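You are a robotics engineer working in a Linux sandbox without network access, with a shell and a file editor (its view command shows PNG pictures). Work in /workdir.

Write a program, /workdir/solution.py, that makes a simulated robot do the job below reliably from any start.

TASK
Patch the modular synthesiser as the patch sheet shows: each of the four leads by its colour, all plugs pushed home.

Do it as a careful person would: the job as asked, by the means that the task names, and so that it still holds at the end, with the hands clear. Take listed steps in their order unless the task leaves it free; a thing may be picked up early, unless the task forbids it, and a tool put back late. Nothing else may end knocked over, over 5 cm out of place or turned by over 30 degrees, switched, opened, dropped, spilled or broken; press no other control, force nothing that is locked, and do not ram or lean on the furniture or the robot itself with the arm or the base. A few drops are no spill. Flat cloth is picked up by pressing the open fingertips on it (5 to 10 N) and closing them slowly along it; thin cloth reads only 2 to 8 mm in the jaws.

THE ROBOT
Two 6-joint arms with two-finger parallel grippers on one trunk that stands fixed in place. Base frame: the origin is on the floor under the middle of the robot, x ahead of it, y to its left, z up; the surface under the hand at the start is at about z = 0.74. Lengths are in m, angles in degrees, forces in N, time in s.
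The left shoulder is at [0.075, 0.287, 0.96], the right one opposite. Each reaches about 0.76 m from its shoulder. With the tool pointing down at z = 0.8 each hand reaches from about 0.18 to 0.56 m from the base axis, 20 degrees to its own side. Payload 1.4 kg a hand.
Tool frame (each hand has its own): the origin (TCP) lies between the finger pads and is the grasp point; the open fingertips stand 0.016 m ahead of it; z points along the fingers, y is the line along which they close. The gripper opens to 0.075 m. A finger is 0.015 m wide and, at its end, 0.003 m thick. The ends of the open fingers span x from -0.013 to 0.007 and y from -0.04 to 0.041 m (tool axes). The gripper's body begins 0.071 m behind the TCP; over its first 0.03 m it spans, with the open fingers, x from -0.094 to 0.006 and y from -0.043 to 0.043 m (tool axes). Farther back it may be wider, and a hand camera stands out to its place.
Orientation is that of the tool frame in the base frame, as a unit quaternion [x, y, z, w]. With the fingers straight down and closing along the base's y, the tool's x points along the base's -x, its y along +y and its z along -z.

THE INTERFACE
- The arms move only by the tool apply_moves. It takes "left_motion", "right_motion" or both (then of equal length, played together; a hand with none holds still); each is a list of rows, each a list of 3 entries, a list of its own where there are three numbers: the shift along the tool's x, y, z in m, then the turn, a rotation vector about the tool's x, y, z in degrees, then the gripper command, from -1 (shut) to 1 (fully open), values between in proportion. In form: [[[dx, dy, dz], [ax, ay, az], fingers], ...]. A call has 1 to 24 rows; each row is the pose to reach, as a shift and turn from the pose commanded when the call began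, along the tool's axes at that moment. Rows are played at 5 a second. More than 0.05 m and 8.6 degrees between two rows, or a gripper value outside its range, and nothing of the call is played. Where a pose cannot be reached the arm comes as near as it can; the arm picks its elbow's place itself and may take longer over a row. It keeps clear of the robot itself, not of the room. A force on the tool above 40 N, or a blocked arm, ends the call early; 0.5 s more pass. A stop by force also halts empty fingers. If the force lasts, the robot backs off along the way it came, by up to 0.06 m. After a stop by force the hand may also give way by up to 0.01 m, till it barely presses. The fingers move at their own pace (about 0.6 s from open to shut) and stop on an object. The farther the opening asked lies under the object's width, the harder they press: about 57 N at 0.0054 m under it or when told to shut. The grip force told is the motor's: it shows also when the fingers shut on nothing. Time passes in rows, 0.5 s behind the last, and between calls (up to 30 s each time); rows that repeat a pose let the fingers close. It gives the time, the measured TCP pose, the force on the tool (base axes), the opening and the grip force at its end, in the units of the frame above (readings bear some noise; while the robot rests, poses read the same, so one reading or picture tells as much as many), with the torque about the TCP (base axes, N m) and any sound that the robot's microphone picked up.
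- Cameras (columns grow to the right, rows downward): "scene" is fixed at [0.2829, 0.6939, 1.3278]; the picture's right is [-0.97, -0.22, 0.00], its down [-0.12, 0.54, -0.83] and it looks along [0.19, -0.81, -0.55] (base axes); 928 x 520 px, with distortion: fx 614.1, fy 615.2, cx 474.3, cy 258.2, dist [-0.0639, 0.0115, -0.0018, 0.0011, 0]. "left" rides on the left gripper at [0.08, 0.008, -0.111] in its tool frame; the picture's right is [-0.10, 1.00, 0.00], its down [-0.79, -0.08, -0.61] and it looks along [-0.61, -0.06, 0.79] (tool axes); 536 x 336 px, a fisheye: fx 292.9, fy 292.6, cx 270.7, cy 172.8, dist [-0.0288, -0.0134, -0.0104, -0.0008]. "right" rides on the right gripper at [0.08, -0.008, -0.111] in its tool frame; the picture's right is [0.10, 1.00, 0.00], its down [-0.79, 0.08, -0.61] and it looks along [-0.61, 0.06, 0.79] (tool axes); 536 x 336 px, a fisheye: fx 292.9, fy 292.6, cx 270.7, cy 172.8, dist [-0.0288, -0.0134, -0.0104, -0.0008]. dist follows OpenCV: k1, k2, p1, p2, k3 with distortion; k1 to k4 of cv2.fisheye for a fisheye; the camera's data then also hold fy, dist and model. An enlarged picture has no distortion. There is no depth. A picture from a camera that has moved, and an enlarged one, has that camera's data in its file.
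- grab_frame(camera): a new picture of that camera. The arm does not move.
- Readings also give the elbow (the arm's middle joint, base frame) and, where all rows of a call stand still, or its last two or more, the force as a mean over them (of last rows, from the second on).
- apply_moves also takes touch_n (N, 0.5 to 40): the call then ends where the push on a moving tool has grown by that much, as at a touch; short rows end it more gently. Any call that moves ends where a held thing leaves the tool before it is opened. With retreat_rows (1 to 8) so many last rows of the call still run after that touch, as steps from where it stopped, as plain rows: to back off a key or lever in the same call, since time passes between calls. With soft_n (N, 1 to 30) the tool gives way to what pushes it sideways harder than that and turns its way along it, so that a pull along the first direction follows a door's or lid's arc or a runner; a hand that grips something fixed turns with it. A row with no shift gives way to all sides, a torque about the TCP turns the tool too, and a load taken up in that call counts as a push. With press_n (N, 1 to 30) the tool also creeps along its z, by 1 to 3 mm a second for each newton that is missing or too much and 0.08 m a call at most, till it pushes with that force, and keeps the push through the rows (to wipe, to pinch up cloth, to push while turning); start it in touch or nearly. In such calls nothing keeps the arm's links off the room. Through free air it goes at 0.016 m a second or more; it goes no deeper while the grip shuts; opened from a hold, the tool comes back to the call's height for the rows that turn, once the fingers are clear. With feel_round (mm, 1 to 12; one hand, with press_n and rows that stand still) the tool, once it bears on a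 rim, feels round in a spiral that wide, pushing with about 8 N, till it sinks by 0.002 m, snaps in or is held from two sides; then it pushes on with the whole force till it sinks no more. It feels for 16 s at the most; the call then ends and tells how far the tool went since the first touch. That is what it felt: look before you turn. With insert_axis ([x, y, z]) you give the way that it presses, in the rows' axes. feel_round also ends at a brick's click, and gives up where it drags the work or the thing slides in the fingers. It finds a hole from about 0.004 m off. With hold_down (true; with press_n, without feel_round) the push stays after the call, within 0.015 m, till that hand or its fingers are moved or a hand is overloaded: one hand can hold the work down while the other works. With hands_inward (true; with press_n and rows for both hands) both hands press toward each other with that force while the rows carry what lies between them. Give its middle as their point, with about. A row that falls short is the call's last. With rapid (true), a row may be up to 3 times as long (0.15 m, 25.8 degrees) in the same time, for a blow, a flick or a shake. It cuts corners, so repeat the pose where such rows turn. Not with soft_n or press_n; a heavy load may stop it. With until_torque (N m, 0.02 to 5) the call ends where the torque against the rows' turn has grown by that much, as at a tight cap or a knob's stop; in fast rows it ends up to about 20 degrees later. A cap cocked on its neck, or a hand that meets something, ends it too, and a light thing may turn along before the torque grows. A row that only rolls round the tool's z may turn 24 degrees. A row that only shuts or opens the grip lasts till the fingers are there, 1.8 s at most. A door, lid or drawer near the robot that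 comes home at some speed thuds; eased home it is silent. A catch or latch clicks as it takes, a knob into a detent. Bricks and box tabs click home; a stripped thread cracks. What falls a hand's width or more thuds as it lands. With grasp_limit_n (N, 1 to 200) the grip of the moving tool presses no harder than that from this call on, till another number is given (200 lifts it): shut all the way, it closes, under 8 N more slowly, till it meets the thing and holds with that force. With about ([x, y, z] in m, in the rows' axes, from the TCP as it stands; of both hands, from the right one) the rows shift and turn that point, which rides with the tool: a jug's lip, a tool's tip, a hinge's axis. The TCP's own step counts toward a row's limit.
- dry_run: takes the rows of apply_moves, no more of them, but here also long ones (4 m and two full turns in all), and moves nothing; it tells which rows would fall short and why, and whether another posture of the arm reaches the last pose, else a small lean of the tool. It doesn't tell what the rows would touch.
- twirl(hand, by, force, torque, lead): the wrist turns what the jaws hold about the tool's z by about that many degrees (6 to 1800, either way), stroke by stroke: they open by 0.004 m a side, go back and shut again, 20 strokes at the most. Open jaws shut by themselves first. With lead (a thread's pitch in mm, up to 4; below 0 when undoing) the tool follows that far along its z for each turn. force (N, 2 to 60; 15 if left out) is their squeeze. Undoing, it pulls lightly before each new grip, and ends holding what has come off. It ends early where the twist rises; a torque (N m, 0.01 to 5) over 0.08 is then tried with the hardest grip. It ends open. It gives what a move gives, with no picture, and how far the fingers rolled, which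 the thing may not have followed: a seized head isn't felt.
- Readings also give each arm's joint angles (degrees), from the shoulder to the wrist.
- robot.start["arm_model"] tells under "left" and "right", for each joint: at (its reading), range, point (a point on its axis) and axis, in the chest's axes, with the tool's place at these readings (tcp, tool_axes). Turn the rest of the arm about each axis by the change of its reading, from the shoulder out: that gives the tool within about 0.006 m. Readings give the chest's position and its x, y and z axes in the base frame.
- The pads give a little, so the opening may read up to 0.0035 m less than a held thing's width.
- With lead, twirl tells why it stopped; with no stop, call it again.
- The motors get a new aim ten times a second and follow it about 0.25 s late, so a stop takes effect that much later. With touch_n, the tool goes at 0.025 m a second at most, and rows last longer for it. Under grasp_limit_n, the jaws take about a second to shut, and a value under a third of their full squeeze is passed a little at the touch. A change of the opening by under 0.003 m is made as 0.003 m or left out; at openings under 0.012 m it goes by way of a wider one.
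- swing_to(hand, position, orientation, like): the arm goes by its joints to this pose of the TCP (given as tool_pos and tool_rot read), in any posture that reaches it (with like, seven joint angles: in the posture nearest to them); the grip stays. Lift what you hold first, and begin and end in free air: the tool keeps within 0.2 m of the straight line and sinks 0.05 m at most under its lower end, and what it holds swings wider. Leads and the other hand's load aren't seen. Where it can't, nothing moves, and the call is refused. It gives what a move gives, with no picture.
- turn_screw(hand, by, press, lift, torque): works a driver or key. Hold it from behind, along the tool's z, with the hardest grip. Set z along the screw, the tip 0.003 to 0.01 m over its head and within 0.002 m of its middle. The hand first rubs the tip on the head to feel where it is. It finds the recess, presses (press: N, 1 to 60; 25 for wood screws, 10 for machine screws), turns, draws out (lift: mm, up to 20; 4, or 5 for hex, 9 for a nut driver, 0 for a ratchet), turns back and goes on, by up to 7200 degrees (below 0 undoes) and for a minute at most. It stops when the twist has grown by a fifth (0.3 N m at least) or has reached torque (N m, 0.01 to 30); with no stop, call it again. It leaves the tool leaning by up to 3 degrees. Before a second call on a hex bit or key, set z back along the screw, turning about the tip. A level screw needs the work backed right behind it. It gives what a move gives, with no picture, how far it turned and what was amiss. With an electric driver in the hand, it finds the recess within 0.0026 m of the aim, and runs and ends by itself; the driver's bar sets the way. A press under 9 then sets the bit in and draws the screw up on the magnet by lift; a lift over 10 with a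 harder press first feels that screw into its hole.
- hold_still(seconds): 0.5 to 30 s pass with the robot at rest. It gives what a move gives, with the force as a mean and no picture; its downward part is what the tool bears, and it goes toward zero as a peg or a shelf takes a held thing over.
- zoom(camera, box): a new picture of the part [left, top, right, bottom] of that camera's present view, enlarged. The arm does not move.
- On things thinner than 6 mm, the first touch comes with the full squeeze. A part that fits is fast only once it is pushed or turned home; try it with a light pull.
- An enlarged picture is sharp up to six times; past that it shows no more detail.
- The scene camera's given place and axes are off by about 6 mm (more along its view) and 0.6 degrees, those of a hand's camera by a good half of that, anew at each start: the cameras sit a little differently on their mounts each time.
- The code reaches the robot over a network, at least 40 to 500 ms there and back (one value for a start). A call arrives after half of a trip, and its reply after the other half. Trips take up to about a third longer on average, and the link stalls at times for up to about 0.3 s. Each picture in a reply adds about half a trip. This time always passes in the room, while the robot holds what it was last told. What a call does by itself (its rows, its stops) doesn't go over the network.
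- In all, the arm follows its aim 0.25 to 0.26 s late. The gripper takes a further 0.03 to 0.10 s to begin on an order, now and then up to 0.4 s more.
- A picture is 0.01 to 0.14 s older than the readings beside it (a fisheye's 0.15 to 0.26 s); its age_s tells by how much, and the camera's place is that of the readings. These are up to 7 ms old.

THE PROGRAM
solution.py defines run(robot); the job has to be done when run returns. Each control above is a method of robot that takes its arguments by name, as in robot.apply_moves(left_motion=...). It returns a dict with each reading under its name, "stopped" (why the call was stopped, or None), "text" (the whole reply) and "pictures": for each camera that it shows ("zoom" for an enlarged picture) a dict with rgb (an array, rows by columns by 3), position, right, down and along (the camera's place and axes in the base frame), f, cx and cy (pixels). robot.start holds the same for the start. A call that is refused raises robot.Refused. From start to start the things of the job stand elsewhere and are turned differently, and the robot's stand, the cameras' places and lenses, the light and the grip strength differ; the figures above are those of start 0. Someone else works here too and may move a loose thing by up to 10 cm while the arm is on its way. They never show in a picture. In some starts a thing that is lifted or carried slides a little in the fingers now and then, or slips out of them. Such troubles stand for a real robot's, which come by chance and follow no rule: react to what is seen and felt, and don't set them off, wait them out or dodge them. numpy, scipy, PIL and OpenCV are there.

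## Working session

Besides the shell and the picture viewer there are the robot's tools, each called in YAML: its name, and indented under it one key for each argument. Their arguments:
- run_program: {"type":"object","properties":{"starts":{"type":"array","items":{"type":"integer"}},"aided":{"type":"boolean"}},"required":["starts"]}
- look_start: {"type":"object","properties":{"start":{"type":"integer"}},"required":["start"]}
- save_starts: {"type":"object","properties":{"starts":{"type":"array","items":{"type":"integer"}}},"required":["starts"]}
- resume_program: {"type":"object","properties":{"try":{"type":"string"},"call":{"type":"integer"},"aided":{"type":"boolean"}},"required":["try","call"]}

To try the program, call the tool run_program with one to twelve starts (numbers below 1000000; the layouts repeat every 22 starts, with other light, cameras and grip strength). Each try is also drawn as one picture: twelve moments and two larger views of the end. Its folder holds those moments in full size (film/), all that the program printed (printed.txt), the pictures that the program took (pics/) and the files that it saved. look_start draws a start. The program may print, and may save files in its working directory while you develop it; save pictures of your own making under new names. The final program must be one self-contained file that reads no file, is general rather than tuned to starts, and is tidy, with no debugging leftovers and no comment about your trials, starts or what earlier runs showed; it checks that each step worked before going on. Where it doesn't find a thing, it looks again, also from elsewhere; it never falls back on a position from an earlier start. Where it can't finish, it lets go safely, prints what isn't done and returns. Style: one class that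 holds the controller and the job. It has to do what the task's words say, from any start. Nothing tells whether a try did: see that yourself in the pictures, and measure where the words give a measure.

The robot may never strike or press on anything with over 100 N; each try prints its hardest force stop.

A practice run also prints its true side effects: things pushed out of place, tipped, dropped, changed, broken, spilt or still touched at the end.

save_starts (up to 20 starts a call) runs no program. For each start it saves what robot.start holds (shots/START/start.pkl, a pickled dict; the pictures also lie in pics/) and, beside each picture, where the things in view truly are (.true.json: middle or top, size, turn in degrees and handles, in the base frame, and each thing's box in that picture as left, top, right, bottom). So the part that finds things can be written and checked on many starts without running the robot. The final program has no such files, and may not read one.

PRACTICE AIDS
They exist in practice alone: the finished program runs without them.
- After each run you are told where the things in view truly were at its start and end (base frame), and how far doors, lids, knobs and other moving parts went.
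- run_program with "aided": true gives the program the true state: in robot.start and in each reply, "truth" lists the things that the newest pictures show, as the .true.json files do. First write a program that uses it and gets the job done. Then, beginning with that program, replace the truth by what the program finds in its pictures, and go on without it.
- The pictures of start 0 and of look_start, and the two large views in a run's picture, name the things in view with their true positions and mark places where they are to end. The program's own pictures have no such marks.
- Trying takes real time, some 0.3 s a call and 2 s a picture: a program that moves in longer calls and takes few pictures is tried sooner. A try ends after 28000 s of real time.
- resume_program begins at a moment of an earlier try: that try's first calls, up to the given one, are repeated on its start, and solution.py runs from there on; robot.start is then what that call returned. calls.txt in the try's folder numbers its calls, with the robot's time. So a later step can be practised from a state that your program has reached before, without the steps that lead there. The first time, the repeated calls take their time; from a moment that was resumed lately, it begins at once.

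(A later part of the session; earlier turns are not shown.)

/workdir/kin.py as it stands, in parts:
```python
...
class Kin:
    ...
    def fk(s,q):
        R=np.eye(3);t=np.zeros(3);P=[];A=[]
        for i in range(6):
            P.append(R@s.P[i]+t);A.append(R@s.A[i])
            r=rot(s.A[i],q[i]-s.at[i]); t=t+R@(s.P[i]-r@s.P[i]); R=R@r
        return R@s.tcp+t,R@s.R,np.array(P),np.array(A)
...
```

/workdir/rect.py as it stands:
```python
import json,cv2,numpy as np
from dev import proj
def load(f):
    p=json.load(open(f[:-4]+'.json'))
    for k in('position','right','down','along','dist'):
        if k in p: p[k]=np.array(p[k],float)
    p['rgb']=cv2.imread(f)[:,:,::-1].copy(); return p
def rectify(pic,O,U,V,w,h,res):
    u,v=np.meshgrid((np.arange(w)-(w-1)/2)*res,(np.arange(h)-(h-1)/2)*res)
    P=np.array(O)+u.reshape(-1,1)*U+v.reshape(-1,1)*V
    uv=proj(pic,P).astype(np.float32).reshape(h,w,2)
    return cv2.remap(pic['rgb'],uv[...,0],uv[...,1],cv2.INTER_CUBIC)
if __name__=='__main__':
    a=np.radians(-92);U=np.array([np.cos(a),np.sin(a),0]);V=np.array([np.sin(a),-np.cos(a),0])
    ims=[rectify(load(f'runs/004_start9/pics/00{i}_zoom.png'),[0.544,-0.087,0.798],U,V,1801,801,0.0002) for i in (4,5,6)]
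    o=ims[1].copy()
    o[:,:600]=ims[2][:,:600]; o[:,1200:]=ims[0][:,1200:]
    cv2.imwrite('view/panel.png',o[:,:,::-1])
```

View /workdir/view/m.png

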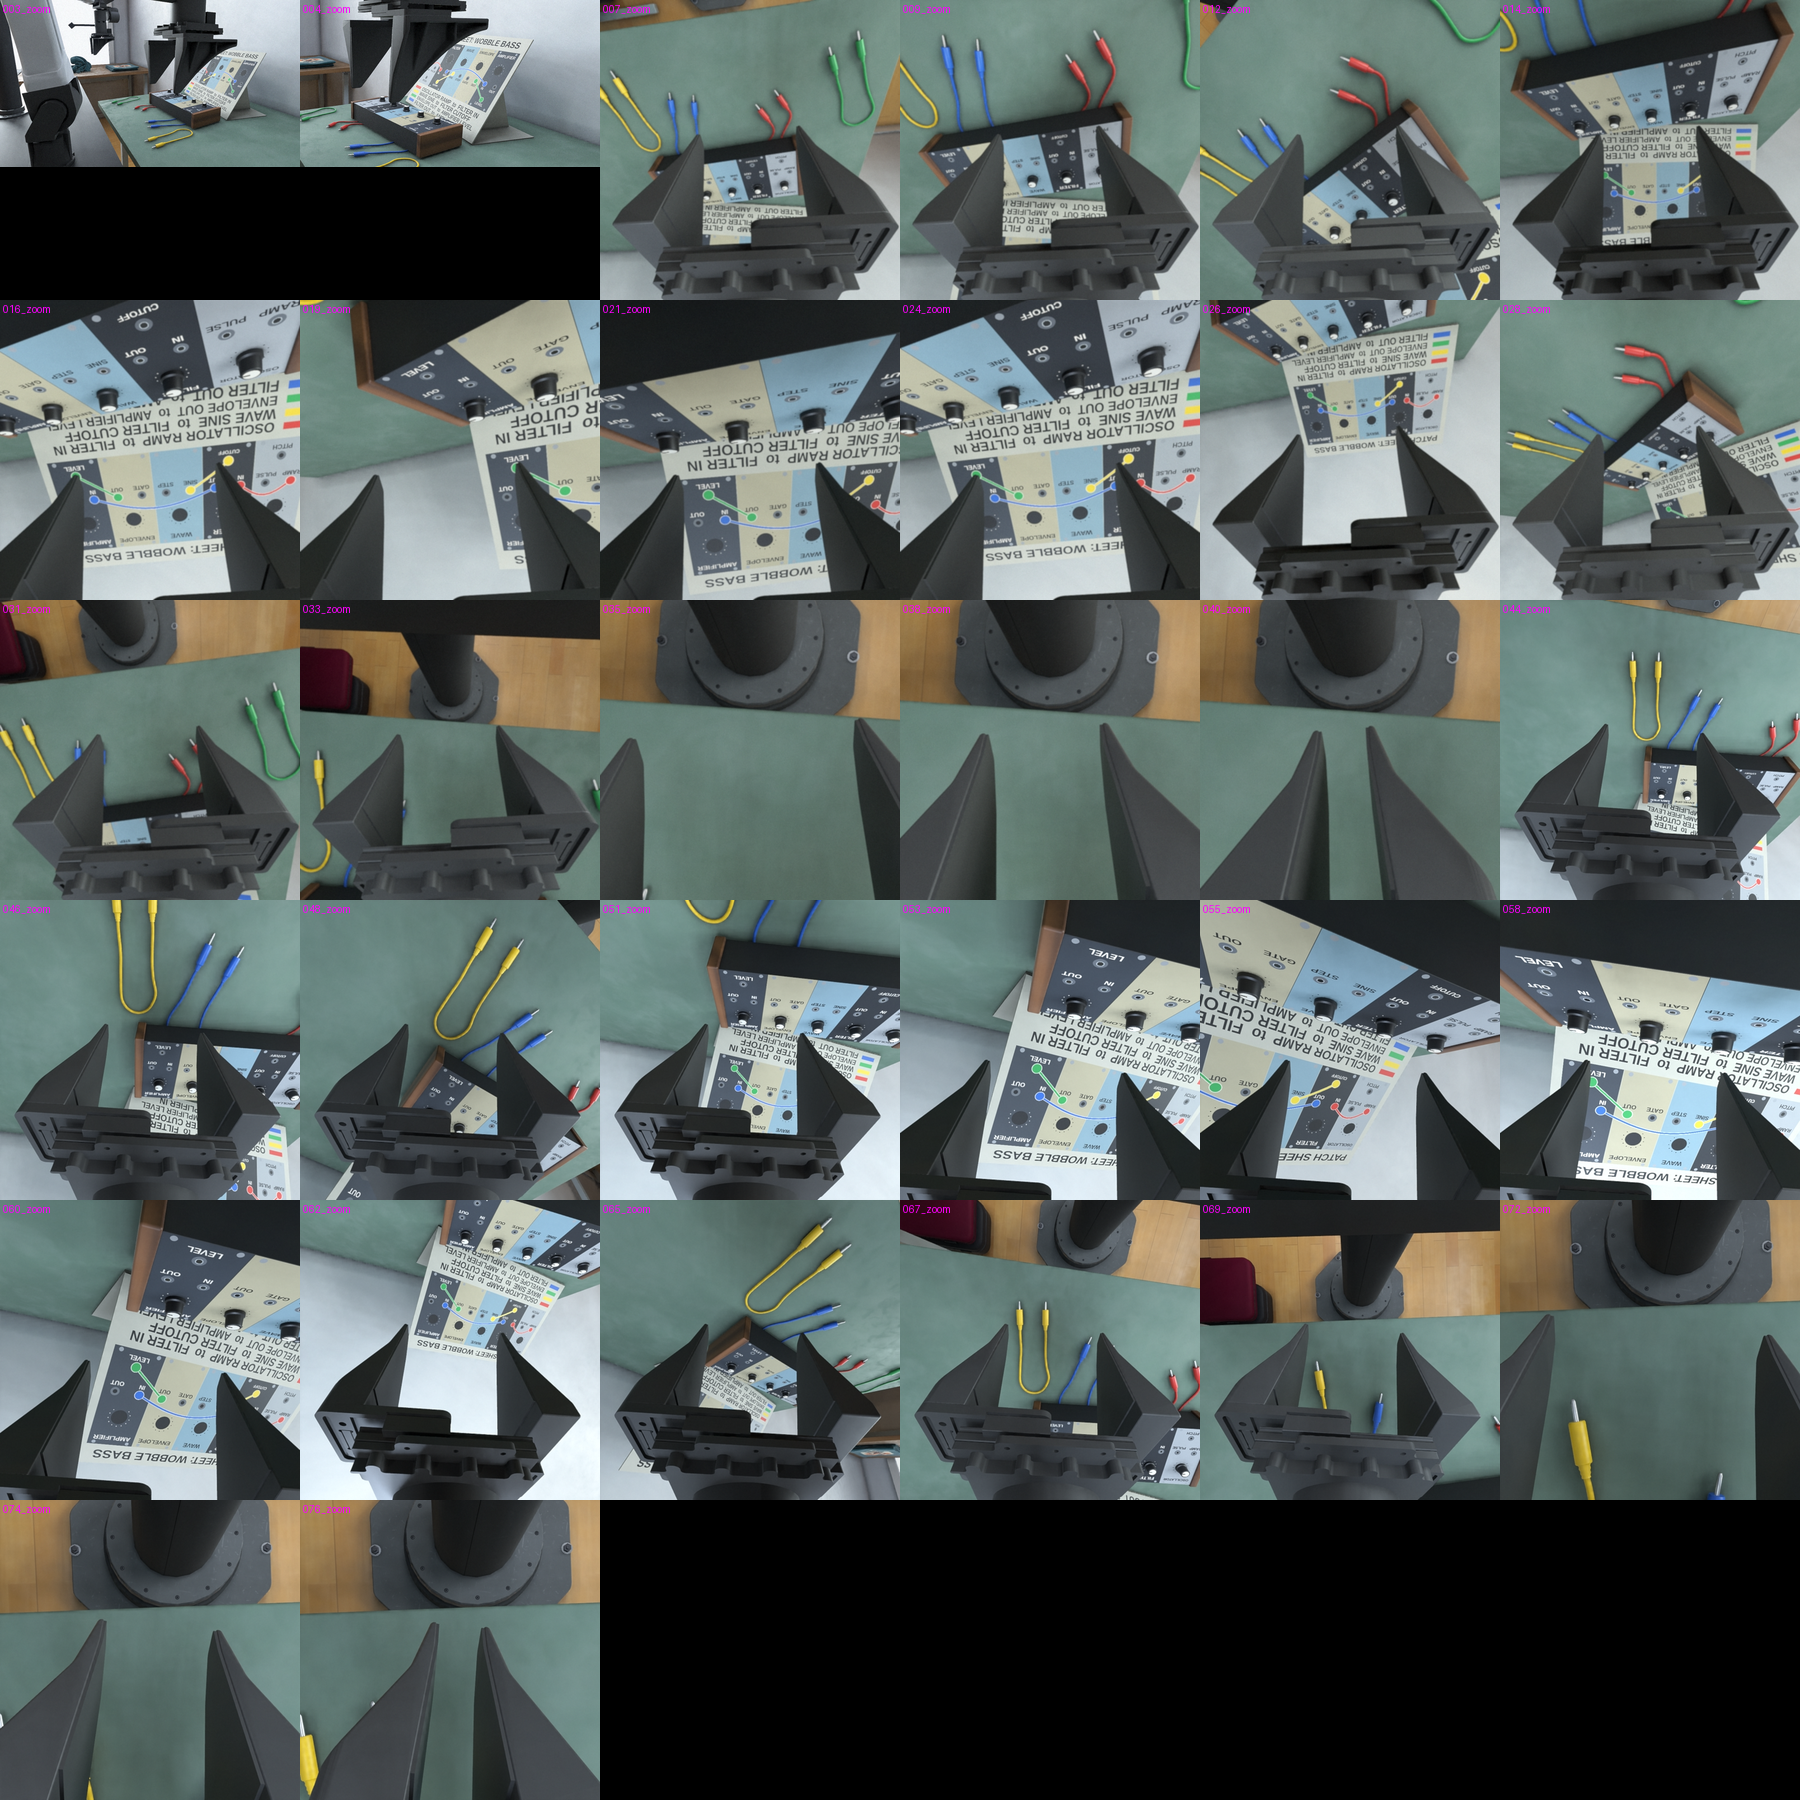

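```bash
cd /workdir; mkdir -p src; cat > src/a_geom.py <<'E'
# ---------------------------------------------------------------- geometry

def frame(position=(0, 0, 0), rotation=np.eye(3)):
    """The 4 x 4 pose of a position and a rotation matrix."""
    pose = np.eye(4)
    pose[:3, :3], pose[:3, 3] = rotation, position
    return pose


def turn(vector):
    """The rotation matrix of a rotation vector in radians."""
    return cv2.Rodrigues(np.array(vector, float))[0]


def turn_vector(rotation):
    return Rotation.from_matrix(rotation).as_rotvec()


def flat_frame(position, heading):
    """A level frame whose x axis has this heading in degrees."""
    return frame(position, turn([0, 0, np.radians(heading)]))


def heading_of(pose):
    return np.degrees(np.arctan2(pose[1, 0], pose[0, 0]))


def shifted(pose, shift):
    return frame(pose[:3, 3] + shift, pose[:3, :3])


def nudged(pose, step, centre):
    """The pose shifted by step[:3] and turned by step[3:] about a centre, in its parent's axes."""
    rotation = turn(step[3:])
    return frame(centre + rotation @ (pose[:3, 3] - centre) + step[:3], rotation @ pose[:3, :3])


def offset(pose, other, centre):
    """The step that nudges the other pose onto this one."""
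    change = pose @ inv(other)
    return np.r_[placed(change, centre) - centre, turn_vector(change[:3, :3])]


def placed(pose, points):
    return np.asarray(points) @ pose[:3, :3].T + pose[:3, 3]


def unit(vectors):
    return vectors / (norm(vectors, axis=-1, keepdims=True) + 1e-12)


def grid(*axes):
    return np.stack(np.meshgrid(*axes, indexing="ij"), -1).reshape(-1, len(axes))


E
cat > src/b_panel.py <<'E'
# ---------------------------------------------------------------- pictures

def project(view, points):
    """The pixels of points given in the camera's frame."""
    return points[..., :2] / np.maximum(points[..., 2:], 1e-3) * view.f + view.centre


def sample(image, pixels):
    """The image at an array of pixels, and which of them lie inside it."""
    flat = pixels.reshape(-1, 2).T[::-1]
    layers = [ndimage.map_coordinates(layer, flat, order=1, cval=np.nan) for layer in np.atleast_3d(image).transpose(2, 0, 1)]
    values = np.stack(layers, -1).reshape(*pixels.shape[:-1], -1)
    return np.nan_to_num(values), ~np.isnan(values[..., 0])


def opponents(rgb, colour_gain):
    """Brightness and two colour differences of an array of colours."""
    red, green, blue = np.moveaxis(np.asarray(rgb, np.float32), -1, 0)
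    return np.stack([(red + green + blue) / 3, colour_gain * (red - blue), colour_gain * (green - (red + blue) / 2)], -1)


def fit_outline(view, pose, outline, find_edges, reaches, spread):
    """Move a pose in the camera's frame till its outline lies on the picture's edges.

    outline(pose) gives points and outward directions in the camera's frame, find_edges gives each point's
    distance to its edge in pixels (nan where there is none), and spread is how far the first pose may be off
    along and about its own axes. Returns the pose and which points found their edge.
    """
    first = pose
    axes = np.kron(np.eye(2), first[:3, :3])
    prior = np.diag(1 / np.asarray(spread)) @ axes.T
    for reach in reaches:
        points, outward = outline(pose)
        pixels = project(view, points)
        along = project(view, points + 1e-5 * np.cross(outward[0], outward[1])) - pixels
        normals = unit(along[:, ::-1] * [1, -1])
        normals *= np.sign(np.sum(normals * (project(view, points + 1e-5 * outward[0]) - pixels), 1, keepdims=True))
        gaps = find_edges(pixels, normals, reach)
        seen = ~np.isnan(gaps)
        if seen.sum() < 12:
            return pose, np.zeros(len(gaps), bool)
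        targets = (pixels + normals * np.nan_to_num(gaps)[:, None])[seen]

        def misses(trial):
            return np.sum((project(view, outline(trial)[0][seen]) - targets) * normals[seen], 1)

        for scale in np.geomspace(reach / 2, max(reach / 8, 0.5), 4):
            centre = first[:3, 3]
            miss = misses(pose)
            slopes = np.stack([misses(nudged(pose, step, centre)) - miss for step in 1e-6 * np.eye(6)], 1) / 1e-6
            weights = 1 / (1 + (miss / scale) ** 2) / (3 * scale)
            rows = np.vstack([slopes * weights[:, None], prior])
            wanted = -np.r_[miss * weights, prior @ offset(pose, first, centre)]
            pose = nudged(pose, np.linalg.lstsq(rows, wanted, rcond=None)[0], centre)
    seen[seen] = np.abs(misses(pose)) < 1.0
    return pose, seen


def step_edges(view, pixels, normals, reach, steps, least):
    """How far along each normal the picture shows the expected colour step; nan where it shows none."""
    half = int(np.ceil(reach))
    span = np.arange(-half - 2, half + 3.0)
    side = normals[:, ::-1] * [1, -1]
    lines = pixels[:, None] + span[:, None] * normals[:, None]
    profile, inside = sample(view.rgb, np.stack([lines + k * side[:, None] for k in (-1, 0, 1)]))
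    profile = opponents(profile.mean(0), 2)
    change = profile[:, 2:] - profile[:, :-2]
    expected = opponents(steps, 2)
    size = norm(expected, axis=1)
    response = np.sum(change * unit(expected)[:, None], 2)
    likeness = response / (norm(change, axis=2) + 1e-6)
    rating = np.minimum(response / size[:, None], 0.8) * (likeness > 0.8) * (1 - 0.4 * (span[1:-1] / (half + 1)) ** 2)
    peaks = (response[:, 1:-1] >= response[:, :-2]) & (response[:, 1:-1] >= response[:, 2:])
    best = np.argmax(rating[:, 1:-1] * peaks, 1) + 1
    each = np.arange(len(best))
    before, at, after = (response[each, best + k] for k in (-1, 0, 1))
    gaps = span[best + 1] + 0.5 * (after - before) / np.maximum(2 * at - before - after, 1e-6)
    clear = sample(view.clear, pixels)[0][:, 0] > 0.5
    good = inside.all((0, 2)) & clear & peaks[each, best - 1] & (rating[each, best] > least)
    return np.where(good, gaps, np.nan)


# ---------------------------------------------------------------- the panel, and its drawing on the patch sheet

def module_colour(y):
    return MODULE_COLOURS[np.clip(((0.15 - np.asarray(y)) / MODULE_WIDTH).astype(int), 0, 4)]


def panel_edges(solid):
    """Points on the panel's printed edges, the directions across them, and the colour steps that way."""
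    points, across, steps = [], [], []
    for x, y in grid(np.linspace(-0.062, 0.062, 32), [-0.09, -0.03, 0.03, 0.09]):
        points.append([x, y, 0])
        across.append([0, 1, 0])
        steps.append(module_colour(y + 0.01) - module_colour(y - 0.01))
    for y in np.arange(-0.1475, 0.15, 0.005):
        for x in [-PANEL_DEPTH / 2] if solid else [-PANEL_DEPTH / 2, PANEL_DEPTH / 2]:
            points.append([x, y, 0])
            across.append([np.sign(x), 0, 0])
            steps.append((CASE_COLOUR if solid else PAPER_COLOUR) - module_colour(y))
    discs = [(place, RING_RADIUS, RING_COLOUR, 20) for place in JACKS.values()]
    discs += [([x, y + side, 0], 0.0025, SCREW_COLOUR, 8) for x, y, side in grid([-0.0612, 0.0612], [0.06, -0.12], [-0.022, 0.022])]
    for place, radius, colour, count in discs:
        for angle in np.arange(count) * 2 * np.pi / count:
            across.append([np.cos(angle), np.sin(angle), 0])
            points.append(place + radius * np.array(across[-1]))
            steps.append(module_colour(place[1]) - colour)
    return np.array(points), np.array(across, float), np.array(steps, float)


def panel_patches(solid):
    """Points on and around the panel with their colours, for a rough match."""
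    ys = (0.06 * np.arange(-2, 3)[:, None] + [-0.023, -0.008, 0.008, 0.023]).ravel()
    top = grid([-0.057, -0.035, -0.003, 0.005, 0.04], ys, [0])
    parts = [(top, module_colour(top[:, 1]))]
    knobs = grid([KNOB_X - 0.004, KNOB_X + 0.004], (0.06 * np.arange(-2, 3)[:, None] + [-0.004, 0.004]).ravel(), [0])
    if solid:
        parts += [(grid([-0.065], ys, [-0.008, -0.04]), CASE_COLOUR),
                  (grid(np.linspace(-0.06, 0.06, 6), [-0.157, 0.157], [0.002]), CHEEK_COLOUR)]
    else:
        parts += [(knobs, CASE_COLOUR), (grid([-0.069, 0.069], ys, [0]), PAPER_COLOUR)]
    return np.vstack([p for p, _ in parts]), np.vstack([np.broadcast_to(c, p.shape) for p, c in parts])


def likeness_to_panel(view, poses, solid):
    """How well the picture's colours match the panel at each of many poses in the camera's frame."""
    points, colours = panel_patches(solid)
    model = opponents(colours, 2.5)
    image = opponents(cv2.GaussianBlur(view.rgb, (0, 0), 2), 2.5)
    scores = []
    for chunk in np.array_split(poses, len(poses) // 1000 + 1):
        pixels = project(view, points @ chunk[:, :3, :3].transpose(0, 2, 1) + chunk[:, None, :3, 3])
        kept = np.clip(pixels, 0, np.array(image.shape[1::-1]) - 1)
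        column, row = np.moveaxis(np.rint(kept).astype(int), -1, 0)
        weight = ((kept == pixels).all(-1) * view.clear[row, column])[..., None]
        count = weight.sum(1, keepdims=True) + 1e-6
        found, wanted = ((values - (values * weight).sum(1, keepdims=True) / count) * weight for values in (image[row, column], model))
        match = (found * wanted).sum((1, 2)) / np.sqrt(((found ** 2).sum((1, 2)) + 1e3) * ((wanted ** 2).sum((1, 2)) + 1e3))
        scores.append(match * np.minimum(count[:, 0, 0] / len(points), 0.7) ** 0.25)
    return np.concatenate(scores)


def scattered(pose, spread, count, random):
    """Poses strewn about one: shifted along its own axes, and turned about the camera."""
    poses = np.tile(pose, (count, 1, 1))
    steps = random.normal(size=(count, 9)) * np.repeat(spread, 3)
    steps[0] = 0
    own, seen = (Rotation.from_rotvec(steps[:, k:k + 3]).as_matrix() for k in (3, 6))
    poses[:, :3, :3] = seen @ pose[:3, :3] @ own
    poses[:, :3, 3] = (seen @ (pose[:3, 3] + steps[:, :3])[..., None])[..., 0]
    return poses


def fit_panel(view, pose, solid, reaches):
    """The panel's exact pose in the camera's frame from a near one, with the number of jack rings that confirm it."""
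    points, across, steps = panel_edges(solid)

    def outline(trial):
        return placed(trial, points), (across @ trial[:3, :3].T, trial[:3, 2])

    def find_edges(pixels, normals, reach):
        ring = np.arange(len(points)) >= len(points) - 20 * len(JACKS) - 64
        gaps = step_edges(view, pixels, normals, reach, steps, 0.15)
        return np.where(ring & (reach > 8), np.nan, gaps)

    pose, seen = fit_outline(view, pose, outline, find_edges, reaches, [0.02] * 3 + [0.1] * 3)
    rings = seen[-20 * len(JACKS) - 64:-64].reshape(-1, 20).sum(1)
    return pose, int((rings >= 10).sum()), int(seen.sum())


def match_panel(view, guesses, solid, doubt=1.0):
    """The panel's pose in the camera's frame, sought about the likeliest of the guesses; None if it isn't seen."""
    random = np.random.default_rng(0)
    scores = likeness_to_panel(view, guesses, solid)
    best, best_count = None, 0
    for _ in range(4):
        pose = guesses[np.argmax(scores)]
        scores = np.where(norm(guesses[:, :3, 3] - pose[:3, 3], axis=1) < 0.03, -1, scores)
        for scale in doubt * np.array([1, 1, 0.6, 0.4, 0.25, 0.15]):
            poses = scattered(pose, scale * np.array([0.005, 0.025, 0.03]), 600, random)
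            pose = poses[np.argmax(likeness_to_panel(view, poses, solid))]
        pose, rings, count = fit_panel(view, pose, solid, (16, 12, 8, 5, 3, 2))
        if rings >= 3 and count > best_count:
            best, best_count = pose, count
        if rings >= 5:
            break
    return best


def hand_mask(view, width):
    """1 where a hand camera's picture is not covered by its own gripper."""
    clear = np.ones(view.rgb.shape[:2], np.float32)
    finger = np.array([[0.008, -0.002, 0.018], [-0.014, -0.002, 0.018], [0.008, 0.005, 0.018], [0.008, -0.002, -0.07],
                       [0.008, 0.034, -0.06], [-0.094, -0.002, -0.07], [-0.094, 0.02, -0.07]]) + [0, width / 2, 0]
    for part in (finger, finger * [1, -1, 1], grid([0.012, -0.094], [-0.06, 0.06], [-0.068, -0.12])):
        pixels = project(view, placed(view.tool, part))
        cv2.fillConvexPoly(clear, cv2.convexHull(np.clip(pixels, -9999, 9999).astype(np.int32)), 0)
    return clear


E
cat > src/0_head.py <<'E'
from types import SimpleNamespace

import cv2
import numpy as np
from numpy.linalg import inv, norm
from scipy import ndimage
from scipy.spatial.transform import Rotation

TABLE_Z = 0.74
PANEL_Z = 0.798
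PANEL_DEPTH = 0.13
MODULE_WIDTH = 0.06
KNOB_X = 0.0225
RING_RADIUS = 0.00525
JACKS = {name: np.array([x, y, 0.0]) for name, x, y in [
    ("OSCILLATOR RAMP", -0.012, 0.135), ("OSCILLATOR PULSE", -0.012, 0.105), ("OSCILLATOR PITCH", -0.045, 0.12),
    ("FILTER IN", -0.012, 0.075), ("FILTER OUT", -0.012, 0.045), ("FILTER CUTOFF", -0.045, 0.06),
    ("WAVE SINE", -0.012, 0.015), ("WAVE STEP", -0.012, -0.015),
    ("ENVELOPE GATE", -0.012, -0.045), ("ENVELOPE OUT", -0.012, -0.075),
    ("AMPLIFIER IN", -0.012, -0.105), ("AMPLIFIER OUT", -0.012, -0.135), ("AMPLIFIER LEVEL", -0.045, -0.12)]}
MODULE_COLOURS = np.array([[180, 191, 203], [70, 73, 82], [143, 184, 206], [197, 197, 168], [74, 85, 100]], float)
RING_COLOUR = np.array([122, 134, 146.])
SCREW_COLOUR = np.array([178, 187, 198.])
CASE_COLOUR = np.array([30, 33, 35.])
CHEEK_COLOUR = np.array([150, 110, 90.])
PAPER_COLOUR = np.array([210, 213, 205.])


E
cat > tv.py <<'E'
import pickle,glob,time,sys
exec(''.join(open(f).read() for f in sorted(glob.glob('/workdir/src/[0a-c]*.py'))))
np.set_printoptions(suppress=True,linewidth=200,precision=3)
def mkview(pic,state=None,hand=None):
    v=SimpleNamespace(rgb=pic['rgb'].astype(np.float32),f=pic['f'],centre=np.array([pic['cx'],pic['cy']]))
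    R=Rotation.from_matrix(np.array([pic['right'],pic['down'],pic['along']]).T).as_matrix()
    v.pose=frame(pic['position'],R)
    if hand in('left','right'):
        v.T=frame(state[hand+'_tool_pos'],Rotation.from_quat(state[hand+'_tool_rot']).as_matrix())
        v.tool=inv(v.pose)@v.T
        v.clear=hand_mask(v,state[hand+'_width'])
    else: v.clear=np.ones(v.rgb.shape[:2],np.float32)
    return v
SY={5:(0.565,0.130,-3.0),6:(0.548,0.047,4.2),19:(0.523,-0.122,-3.0),14:(0.521,-0.0725,-1.4)}
E
cat > t1.py <<'E'
from tv import *
res=[];ims=[]
for s in SY:
    L=pickle.load(open(f'runs/006_start{s}/log.pkl','rb'))
    S=flat_frame([*SY[s][:2],PANEL_Z],SY[s][2])
    for e in L['log']:
        if e['tag'] not in('panel',):continue
        v=mkview(e['pic'],e['state'],e['hand']);t=time.time()
        G=inv(v.pose)@S
        P=match_panel(v,scattered(G,[0.003,0.01,0.05],1500,np.random.default_rng(1)),True)
        im=(v.rgb*(0.6+0.4*v.clear[...,None])).astype(np.uint8)
        if P is None: print(s,e['hand'],'none');ims.append(im);continue
        P,rings,n=fit_panel(v,P,True,(2,))
        C=S@inv(P); T=C@v.tool
        print(s,e['hand'],rings,n,'%.1fs'%(time.time()-t),'tcp err',((T[:3,3]-v.T[:3,3])*1000).round(1),'rot',np.degrees(turn_vector(T[:3,:3]@v.T[:3,:3].T)).round(1))
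        res.append(dict(s=s,hand=e['hand'],P=P,S=S,tool=v.tool,T=v.T,q=e['state'][e['hand']+'_joint angles'],n=n,rings=rings,cmd=e['cmd'][e['hand']],model=L['start']['arm_model'][e['hand']]))
        for p in project(v,placed(P,panel_edges(True)[0])): cv2.circle(im,tuple(np.clip(p,-99,999).round().astype(int)),1,(255,0,0),-1)
        ims.append(im)
pickle.dump(res,open('cal.pkl','wb'))
cv2.imwrite('view/m.png',np.vstack([np.hstack([cv2.resize(i,(400,400)) for i in ims[k:k+4]]) for k in (0,4,26)])[:,:,::-1])
E
python3 t1.py
```

```text
5 left 7 293 0.2s tcp err [-1.6  4.5  4.2] rot [ 1.8  0.7 -2.5]
5 left 7 288 0.2s tcp err [-2.8  2.7  4.7] rot [ 1.8  0.9 -2.7]
5 left 9 292 0.2s tcp err [1.  3.2 6.7] rot [ 1.3  1.  -2.8]
5 left 13 481 0.2s tcp err [-5.2  5.7 -1.3] rot [ 3.2  1.  -1.7]
5 left 10 366 0.2s tcp err [-6.6  4.3 -5.7] rot [ 3.4  0.9 -1.3]
5 left none
5 left 5 192 0.2s tcp err [-6.6  4.2 -5.7] rot [ 4.   0.8 -1.3]
5 left 10 370 0.2s tcp err [-6.1  4.9 -5.8] rot [ 3.4  0.9 -1.1]
5 left 9 334 0.2s tcp err [-6.   6.  -5.5] rot [ 3.6  0.5 -1.1]
5 left 10 413 0.2s tcp err [-3.4  6.5  1.9] rot [ 2.   0.6 -2.3]
5 left none
5 right 3 136 0.6s tcp err [ 2.3  3.8 -7. ] rot [-0.5 -0.3  1. ]
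5 right 3 128 0.6s tcp err [ 0.8  5.2 -7.6] rot [-0.6 -0.2  1. ]
5 right none
5 right 8 328 0.2s tcp err [ 3.2  3.2 -7.4] rot [-1.1 -0.   0.6]
5 right 3 87 0.6s tcp err [ 3.3  4.7 -6.3] rot [-1.4  0.1  0.6]
5 right 12 439 0.2s tcp err [ 3.4  4.4 -6.8] rot [-1.5 -0.4  0.3]
5 right 5 189 0.6s tcp err [ 3.7  3.8 -5.9] rot [-1.5 -0.   0.5]
5 right 3 86 0.6s tcp err [ 3.5  4.5 -5.5] rot [-1.3  0.   0.6]
5 right 9 360 0.2s tcp err [ 4.2  4.4 -6.1] rot [-1.2 -0.2  0.4]
5 right 6 201 0.2s tcp err [-0.   5.  -5.9] rot [-0.7 -0.1  1. ]
5 right none
6 left 8 300 0.2s tcp err [3.5 1.3 2.1] rot [ 0.3  0.1 -1.2]
6 left 7 327 0.2s tcp err [ 3.4  1.7 -1.5] rot [-0.  -0.2 -1.2]
6 left 7 252 0.2s tcp err [ 5.6 -0.7 -2.9] rot [-0.5 -0.5 -1.2]
6 left 13 492 0.2s tcp err [ 2.7  3.5 -0.7] rot [ 0.8  0.2 -1.1]
6 left 9 333 0.5s tcp err [1.1 2.  0.6] rot [ 1.1 -0.2 -1.2]
6 left 5 203 0.5s tcp err [ 2.5  3.9 -1.6] rot [ 1.3 -0.3 -1.1]
6 left 8 294 0.3s tcp err [ 0.4  2.9 -1. ] rot [ 1.4  0.1 -1.2]
6 left 9 339 0.4s tcp err [1.1 2.2 0.2] rot [ 1.1 -0.2 -1.2]
6 left 8 307 0.2s tcp err [1.1 2.2 0.6] rot [ 1.2 -0.3 -1. ]
6 left 12 394 0.2s tcp err [5.2 0.4 0.3] rot [ 0.  -0.3 -1.4]
6 left none
6 right 6 251 0.2s tcp err [ 6.5 -4.4  5.1] rot [-3.2  0.1  2. ]
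6 right 8 313 0.2s tcp err [ 4.7 -2.5  5.2] rot [-3.2  0.2  2.1]
6 right 5 155 0.2s tcp err [ 7.7 -1.1  7.8] rot [-2.9  0.1  2.5]
6 right 10 419 0.2s tcp err [ 1.  -5.7  2.6] rot [-4.2  0.1  0.7]
6 right 5 217 0.2s tcp err [-2.3 -4.5 -0.4] rot [-4.   0.4 -0.1]
6 right 10 348 0.2s tcp err [ 1.4 -8.4 -2.4] rot [-4.4 -0.6 -0.5]
6 right 7 281 0.5s tcp err [-2.3 -5.   0.2] rot [-4.6  0.  -0. ]
6 right 5 218 0.2s tcp err [-2.  -5.1 -0.7] rot [-4.   0.3 -0.2]
6 right 11 392 0.2s tcp err [-0.6 -5.6 -0.7] rot [-4.1 -0.  -0.2]
6 right 7 278 0.2s tcp err [ 3.9 -2.5  3. ] rot [-3.   0.1  1.4]
6 right none
19 left 4 182 0.6s tcp err [-5.5 -0.6  0.3] rot [-0.4 -0.5  1. ]
19 left 4 181 0.6s tcp err [-5.1  0.2 -1.5] rot [-0.7 -0.2  0.8]
19 left none
19 left 8 304 0.2s tcp err [-8.4  1.4 -3.3] rot [-0.8 -0.2  0.6]
19 left none
19 left none
19 left 6 201 0.3s tcp err [-9.1  1.6 -6.6] rot [-0.8 -0.3 -0.1]
19 left none
19 left 8 276 0.2s tcp err [-9.7  1.4 -4.9] rot [-0.8 -0.5  0.2]
19 left 4 116 0.6s tcp err [-3.4 11.9  4.3] rot [-0.4 -0.  -0.3]
19 left none
19 right 7 315 0.2s tcp err [ 5.2  4.9 -3.1] rot [ 1.3 -2.3  1.8]
19 right 10 397 0.2s tcp err [ 4.9  5.2 -3.6] rot [ 1.1 -2.3  1.9]
19 right 11 408 0.2s tcp err [ 4.   7.  -6.9] rot [ 1.6 -2.5  1.8]
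19 right 10 400 0.2s tcp err [4.8 4.3 2.3] rot [ 0.2 -2.   1.6]
19 right 7 214 0.2s tcp err [1.  4.9 8.6] rot [-0.6 -2.6  1.4]
19 right none
19 right none
19 right 5 186 0.2s tcp err [1.8 3.7 8.8] rot [-0.6 -2.6  1.2]
19 right none
19 right 13 479 0.2s tcp err [3.8 5.9 1.3] rot [ 0.5 -2.9  1.9]
19 right none
14 left 7 234 0.2s tcp err [ 2.1  2.1 -1.8] rot [ 1.6  1.7 -0.2]
14 left 8 262 0.2s tcp err [ 1.1  1.3 -2.8] rot [ 1.3  1.8 -0.4]
14 left 4 103 0.5s tcp err [ 1.3  0.9 -2.3] rot [ 1.   1.2 -0.4]
14 left 9 354 0.2s tcp err [ 1.1  4.5 -7.9] rot [ 2.2  1.8 -0.2]
14 left 4 131 0.5s tcp err [  1.2   2.5 -10.7] rot [ 1.9  1.9 -0.3]
14 left none
14 left 7 252 0.3s tcp err [  2.6   4.  -11. ] rot [ 2.7  1.5 -0.3]
14 left 4 131 0.6s tcp err [  1.4   2.6 -10.5] rot [ 1.9  1.9 -0.2]
14 left 9 331 0.2s tcp err [  2.1   3.  -10.8] rot [ 2.4  1.5 -0. ]
14 left 5 208 0.2s tcp err [-0.3  1.3 -5. ] rot [ 0.8  1.7 -0.4]
14 left none
14 right 7 302 0.2s tcp err [-0.2 -5.9  2.9] rot [-1.9  0.9 -2.1]
14 right 9 376 0.2s tcp err [-1.3 -4.5  2.6] rot [-2.   1.1 -2. ]
14 right 5 223 0.2s tcp err [ 0.5 -6.1  4.4] rot [-2.   0.7 -1.8]
14 right 13 506 0.2s tcp err [-2.6 -7.5 -3.5] rot [-1.2  1.  -2.2]
14 right 7 277 0.3s tcp err [-4.  -6.6 -7.9] rot [-0.1  1.6 -1.7]
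14 right 6 188 0.2s tcp err [ -1.8 -10.1  -9.9] rot [-0.8  1.6 -1.8]
14 right 8 274 0.2s tcp err [-2.7 -7.1 -7.5] rot [-0.6  0.8 -1.6]
14 right 7 277 0.5s tcp err [-3.1 -5.9 -7.2] rot [-0.   1.5 -1.8]
14 right 7 251 0.2s tcp err [-3.3 -7.5 -8.2] rot [-0.3  1.1 -1.8]
14 right 9 367 0.2s tcp err [-4.3 -8.  -1.6] rot [-0.9  1.8 -2.1]
14 right none
```

```bash
cd /workdir; cat > t2.py <<'E'
from tv import *
from kin import Kin
from scipy.optimize import least_squares
res=pickle.load(open('cal.pkl','rb'))
for s in SY:
  for h in('left','right'):
    D=[r for r in res if r['s']==s and r['hand']==h and r['rings']>=5]
    if len(D)<5: continue
    k=Kin(D[0]['model'])
    def resid(x):
        out=[]
        for r in D:
            q=np.radians(np.array(r['q'])[[0,1,3,4,5,6]])
            p0,R0,_,_=k.fk(q); p1,R1,_,_=k.fk(q+x[:6])
            T=frame(p1,R1)@inv(frame(p0,R0))@r['T']
            C=T@inv(r['tool'])@frame(x[6:9],turn(x[9:12]))
            S=nudged(r['S'],[x[12],x[13],x[15],0,0,x[14]],r['S'][:3,3])
            Tm=S@inv(r['P'])@r['tool']; Tp=C@r['tool']
            o=offset(Tm,Tp,Tp[:3,3]); out.append(o)
        return np.array(out)
    sig=np.r_[[0.04]*6,[0.003]*3,[0.006]*3,0.0005,0.0005,0.005,0.0003]
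    f=lambda x:np.r_[(resid(x)/np.r_[[0.0005]*3,[0.003]*3]).ravel(),x/sig]
    x=least_squares(f,np.zeros(16),x_scale=sig).x
    R=resid(x)
    print(s,h,len(D),'dq',np.degrees(x[:6]).round(1),'cam',(x[6:9]*1e3).round(1),np.degrees(x[9:12]).round(1),'rms',(R[:,:3].std(0)*1e3).round(2),np.degrees(R[:,3:].std(0)).round(2))
E
python3 t2.py
```

```text
5 left 9 dq [ 0.   0.9 -0.3  1.3  0.7 -2.5] cam [-1.4  2.1 -7.5] [-0.3  0.2  0.3] rms [0.62 0.9  1.  ] [0.09 0.17 0.15]
5 right 5 dq [ 0.1  0.6 -0.1 -0.   0.3 -1.1] cam [ 3.3 -2.3  4.4] [-0.2 -0.  -0.2] rms [0.28 0.5  0.66] [0.12 0.03 0.12]
6 left 10 dq [-0.1  0.8 -0.3 -0.1 -0.6 -1.6] cam [ 2.5  2.7 -0.8] [-0.5  0.4  0.2] rms [0.42 0.74 0.79] [0.13 0.21 0.17]
6 right 10 dq [ 0.   0.9 -0.3  1.4  1.6 -2. ] cam [ 1.6  6.6 -4.9] [-0.5 -0.7 -0.7] rms [0.86 1.14 1.39] [0.19 0.14 0.21]
19 right 7 dq [ 0.3 -1.   1.5 -2.8 -0.3 -1.9] cam [1.5 1.2 4.3] [-0.4 -0.2 -0.2] rms [0.53 0.54 1.4 ] [0.16 0.1  0.09]
14 left 6 dq [-0.8  1.2 -0.5  1.8 -0.5 -0.5] cam [-5.3  0.2  0.1] [-0.4  0.5  0.6] rms [0.72 0.91 1.2 ] [0.1  0.12 0.18]
14 right 10 dq [-0.7  0.8 -0.2  1.5  0.7  1.8] cam [ 1.4  0.4 -5.8] [-0.4 -0.2 -0.2] rms [0.73 0.8  1.03] [0.14 0.16 0.16]
```

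View /workdir/view/m.png

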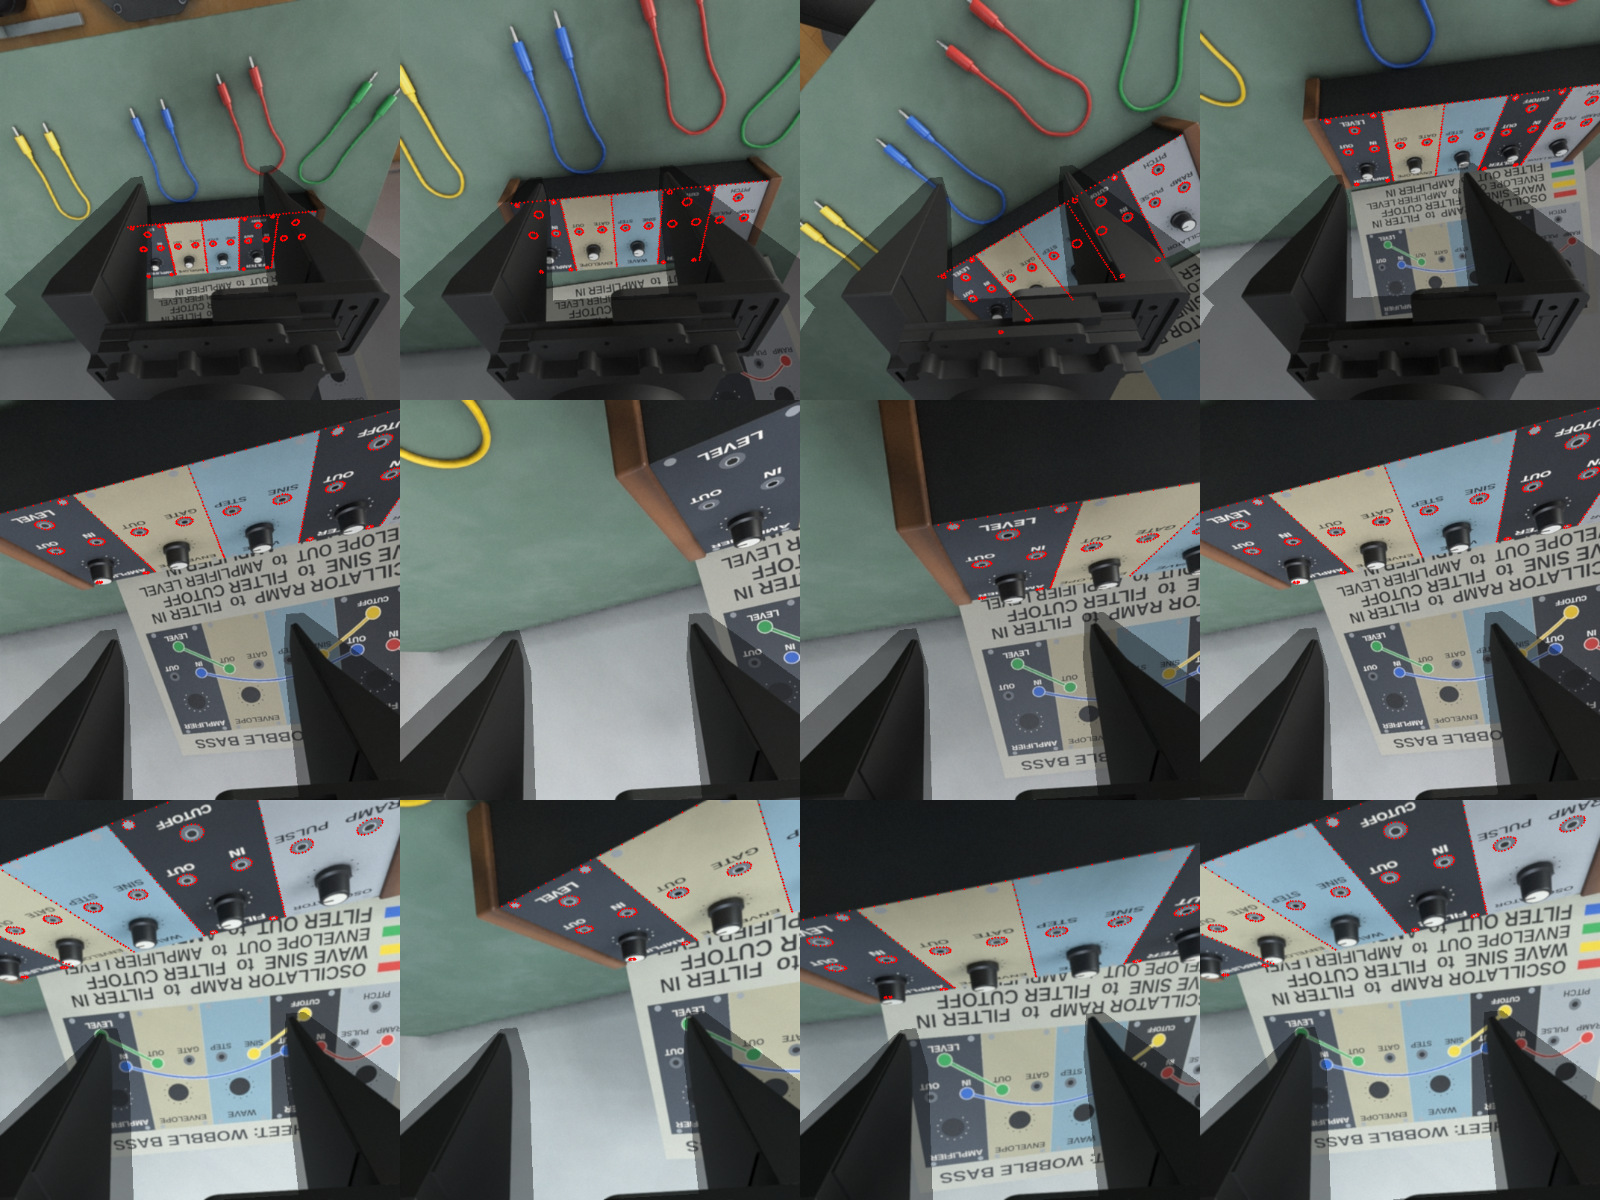

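```bash
cd /workdir; cat > t3.py <<'E'
from tv import *
from rect import load
v=mkview(load('runs/005_start3/pics/023_zoom.png'))
S=flat_frame([0.537,-0.022,PANEL_Z],-3)
P=match_panel(v,scattered(inv(v.pose)@S,[0.003,0.01,0.03],1500,np.random.default_rng(1)),True)
print(fit_panel(v,P,True,(2,))[1:])
J=placed(P,JACKS['OSCILLATOR RAMP']);print('jack cam',J*1e3,project(v,J), 'normal',P[:3,2])
v2=mkview(load('runs/005_start3/pics/024_zoom.png'))
P2,r,n=fit_panel(v2,P,True,(3,2));print(r,n,placed(P2,JACKS['OSCILLATOR RAMP'])*1e3,v2.f,v2.centre)
for h in (0.005,0.019,0.023,0.045): print(h,placed(P,JACKS['OSCILLATOR RAMP']+[0,0,h])*1e3,project(v2,placed(P,JACKS['OSCILLATOR RAMP']+[0,0,h])))
a=load('runs/005_start3/pics/004_zoom.png');print(a['f'],a['cx'],a['cy'],a['rgb'].shape)
b=load('runs/005_start3/pics/006_zoom.png') if False else load(sorted(glob.glob('runs/005_start3/pics/00[5-9]_zoom.png'))[0])
L=pickle.load(open('runs/006_start6/log.pkl','rb'))['log']
c=[e for e in L if e['tag']=='fingers'][2]['pic']['rgb']
def up(im,x,y,w,h,k): return cv2.resize(im[y:y+h,x:x+w],None,fx=k,fy=k,interpolation=cv2.INTER_CUBIC)
cv2.imwrite('view/m.png',np.hstack([up(a['rgb'],140,50,160,450,2),up(b['rgb'],120,50,200,450,2),up(v2.rgb.astype(np.uint8),130,86,220,450,2),up(c,150,190,240,300,3)])[:,:,::-1])
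E
python3 t3.py
```

```text
(4, 119)
jack cam [ -2.968 -40.982 146.33 ] [258.5   197.492] normal [0.069 0.997 0.04 ]
2 30 [ -2.888 -40.629 145.333] 1475.9 [244.4 550.2]
0.005 [ -2.622 -35.998 146.531] [217.985 187.617]
0.019 [ -1.656 -22.043 147.093] [227.781 329.027]
0.023 [ -1.38  -18.056 147.254] [230.566 369.231]
0.045 [  0.138   3.874 148.138] [245.775 588.797]
1248.4 225.0 372.3 (536, 536, 3)
```

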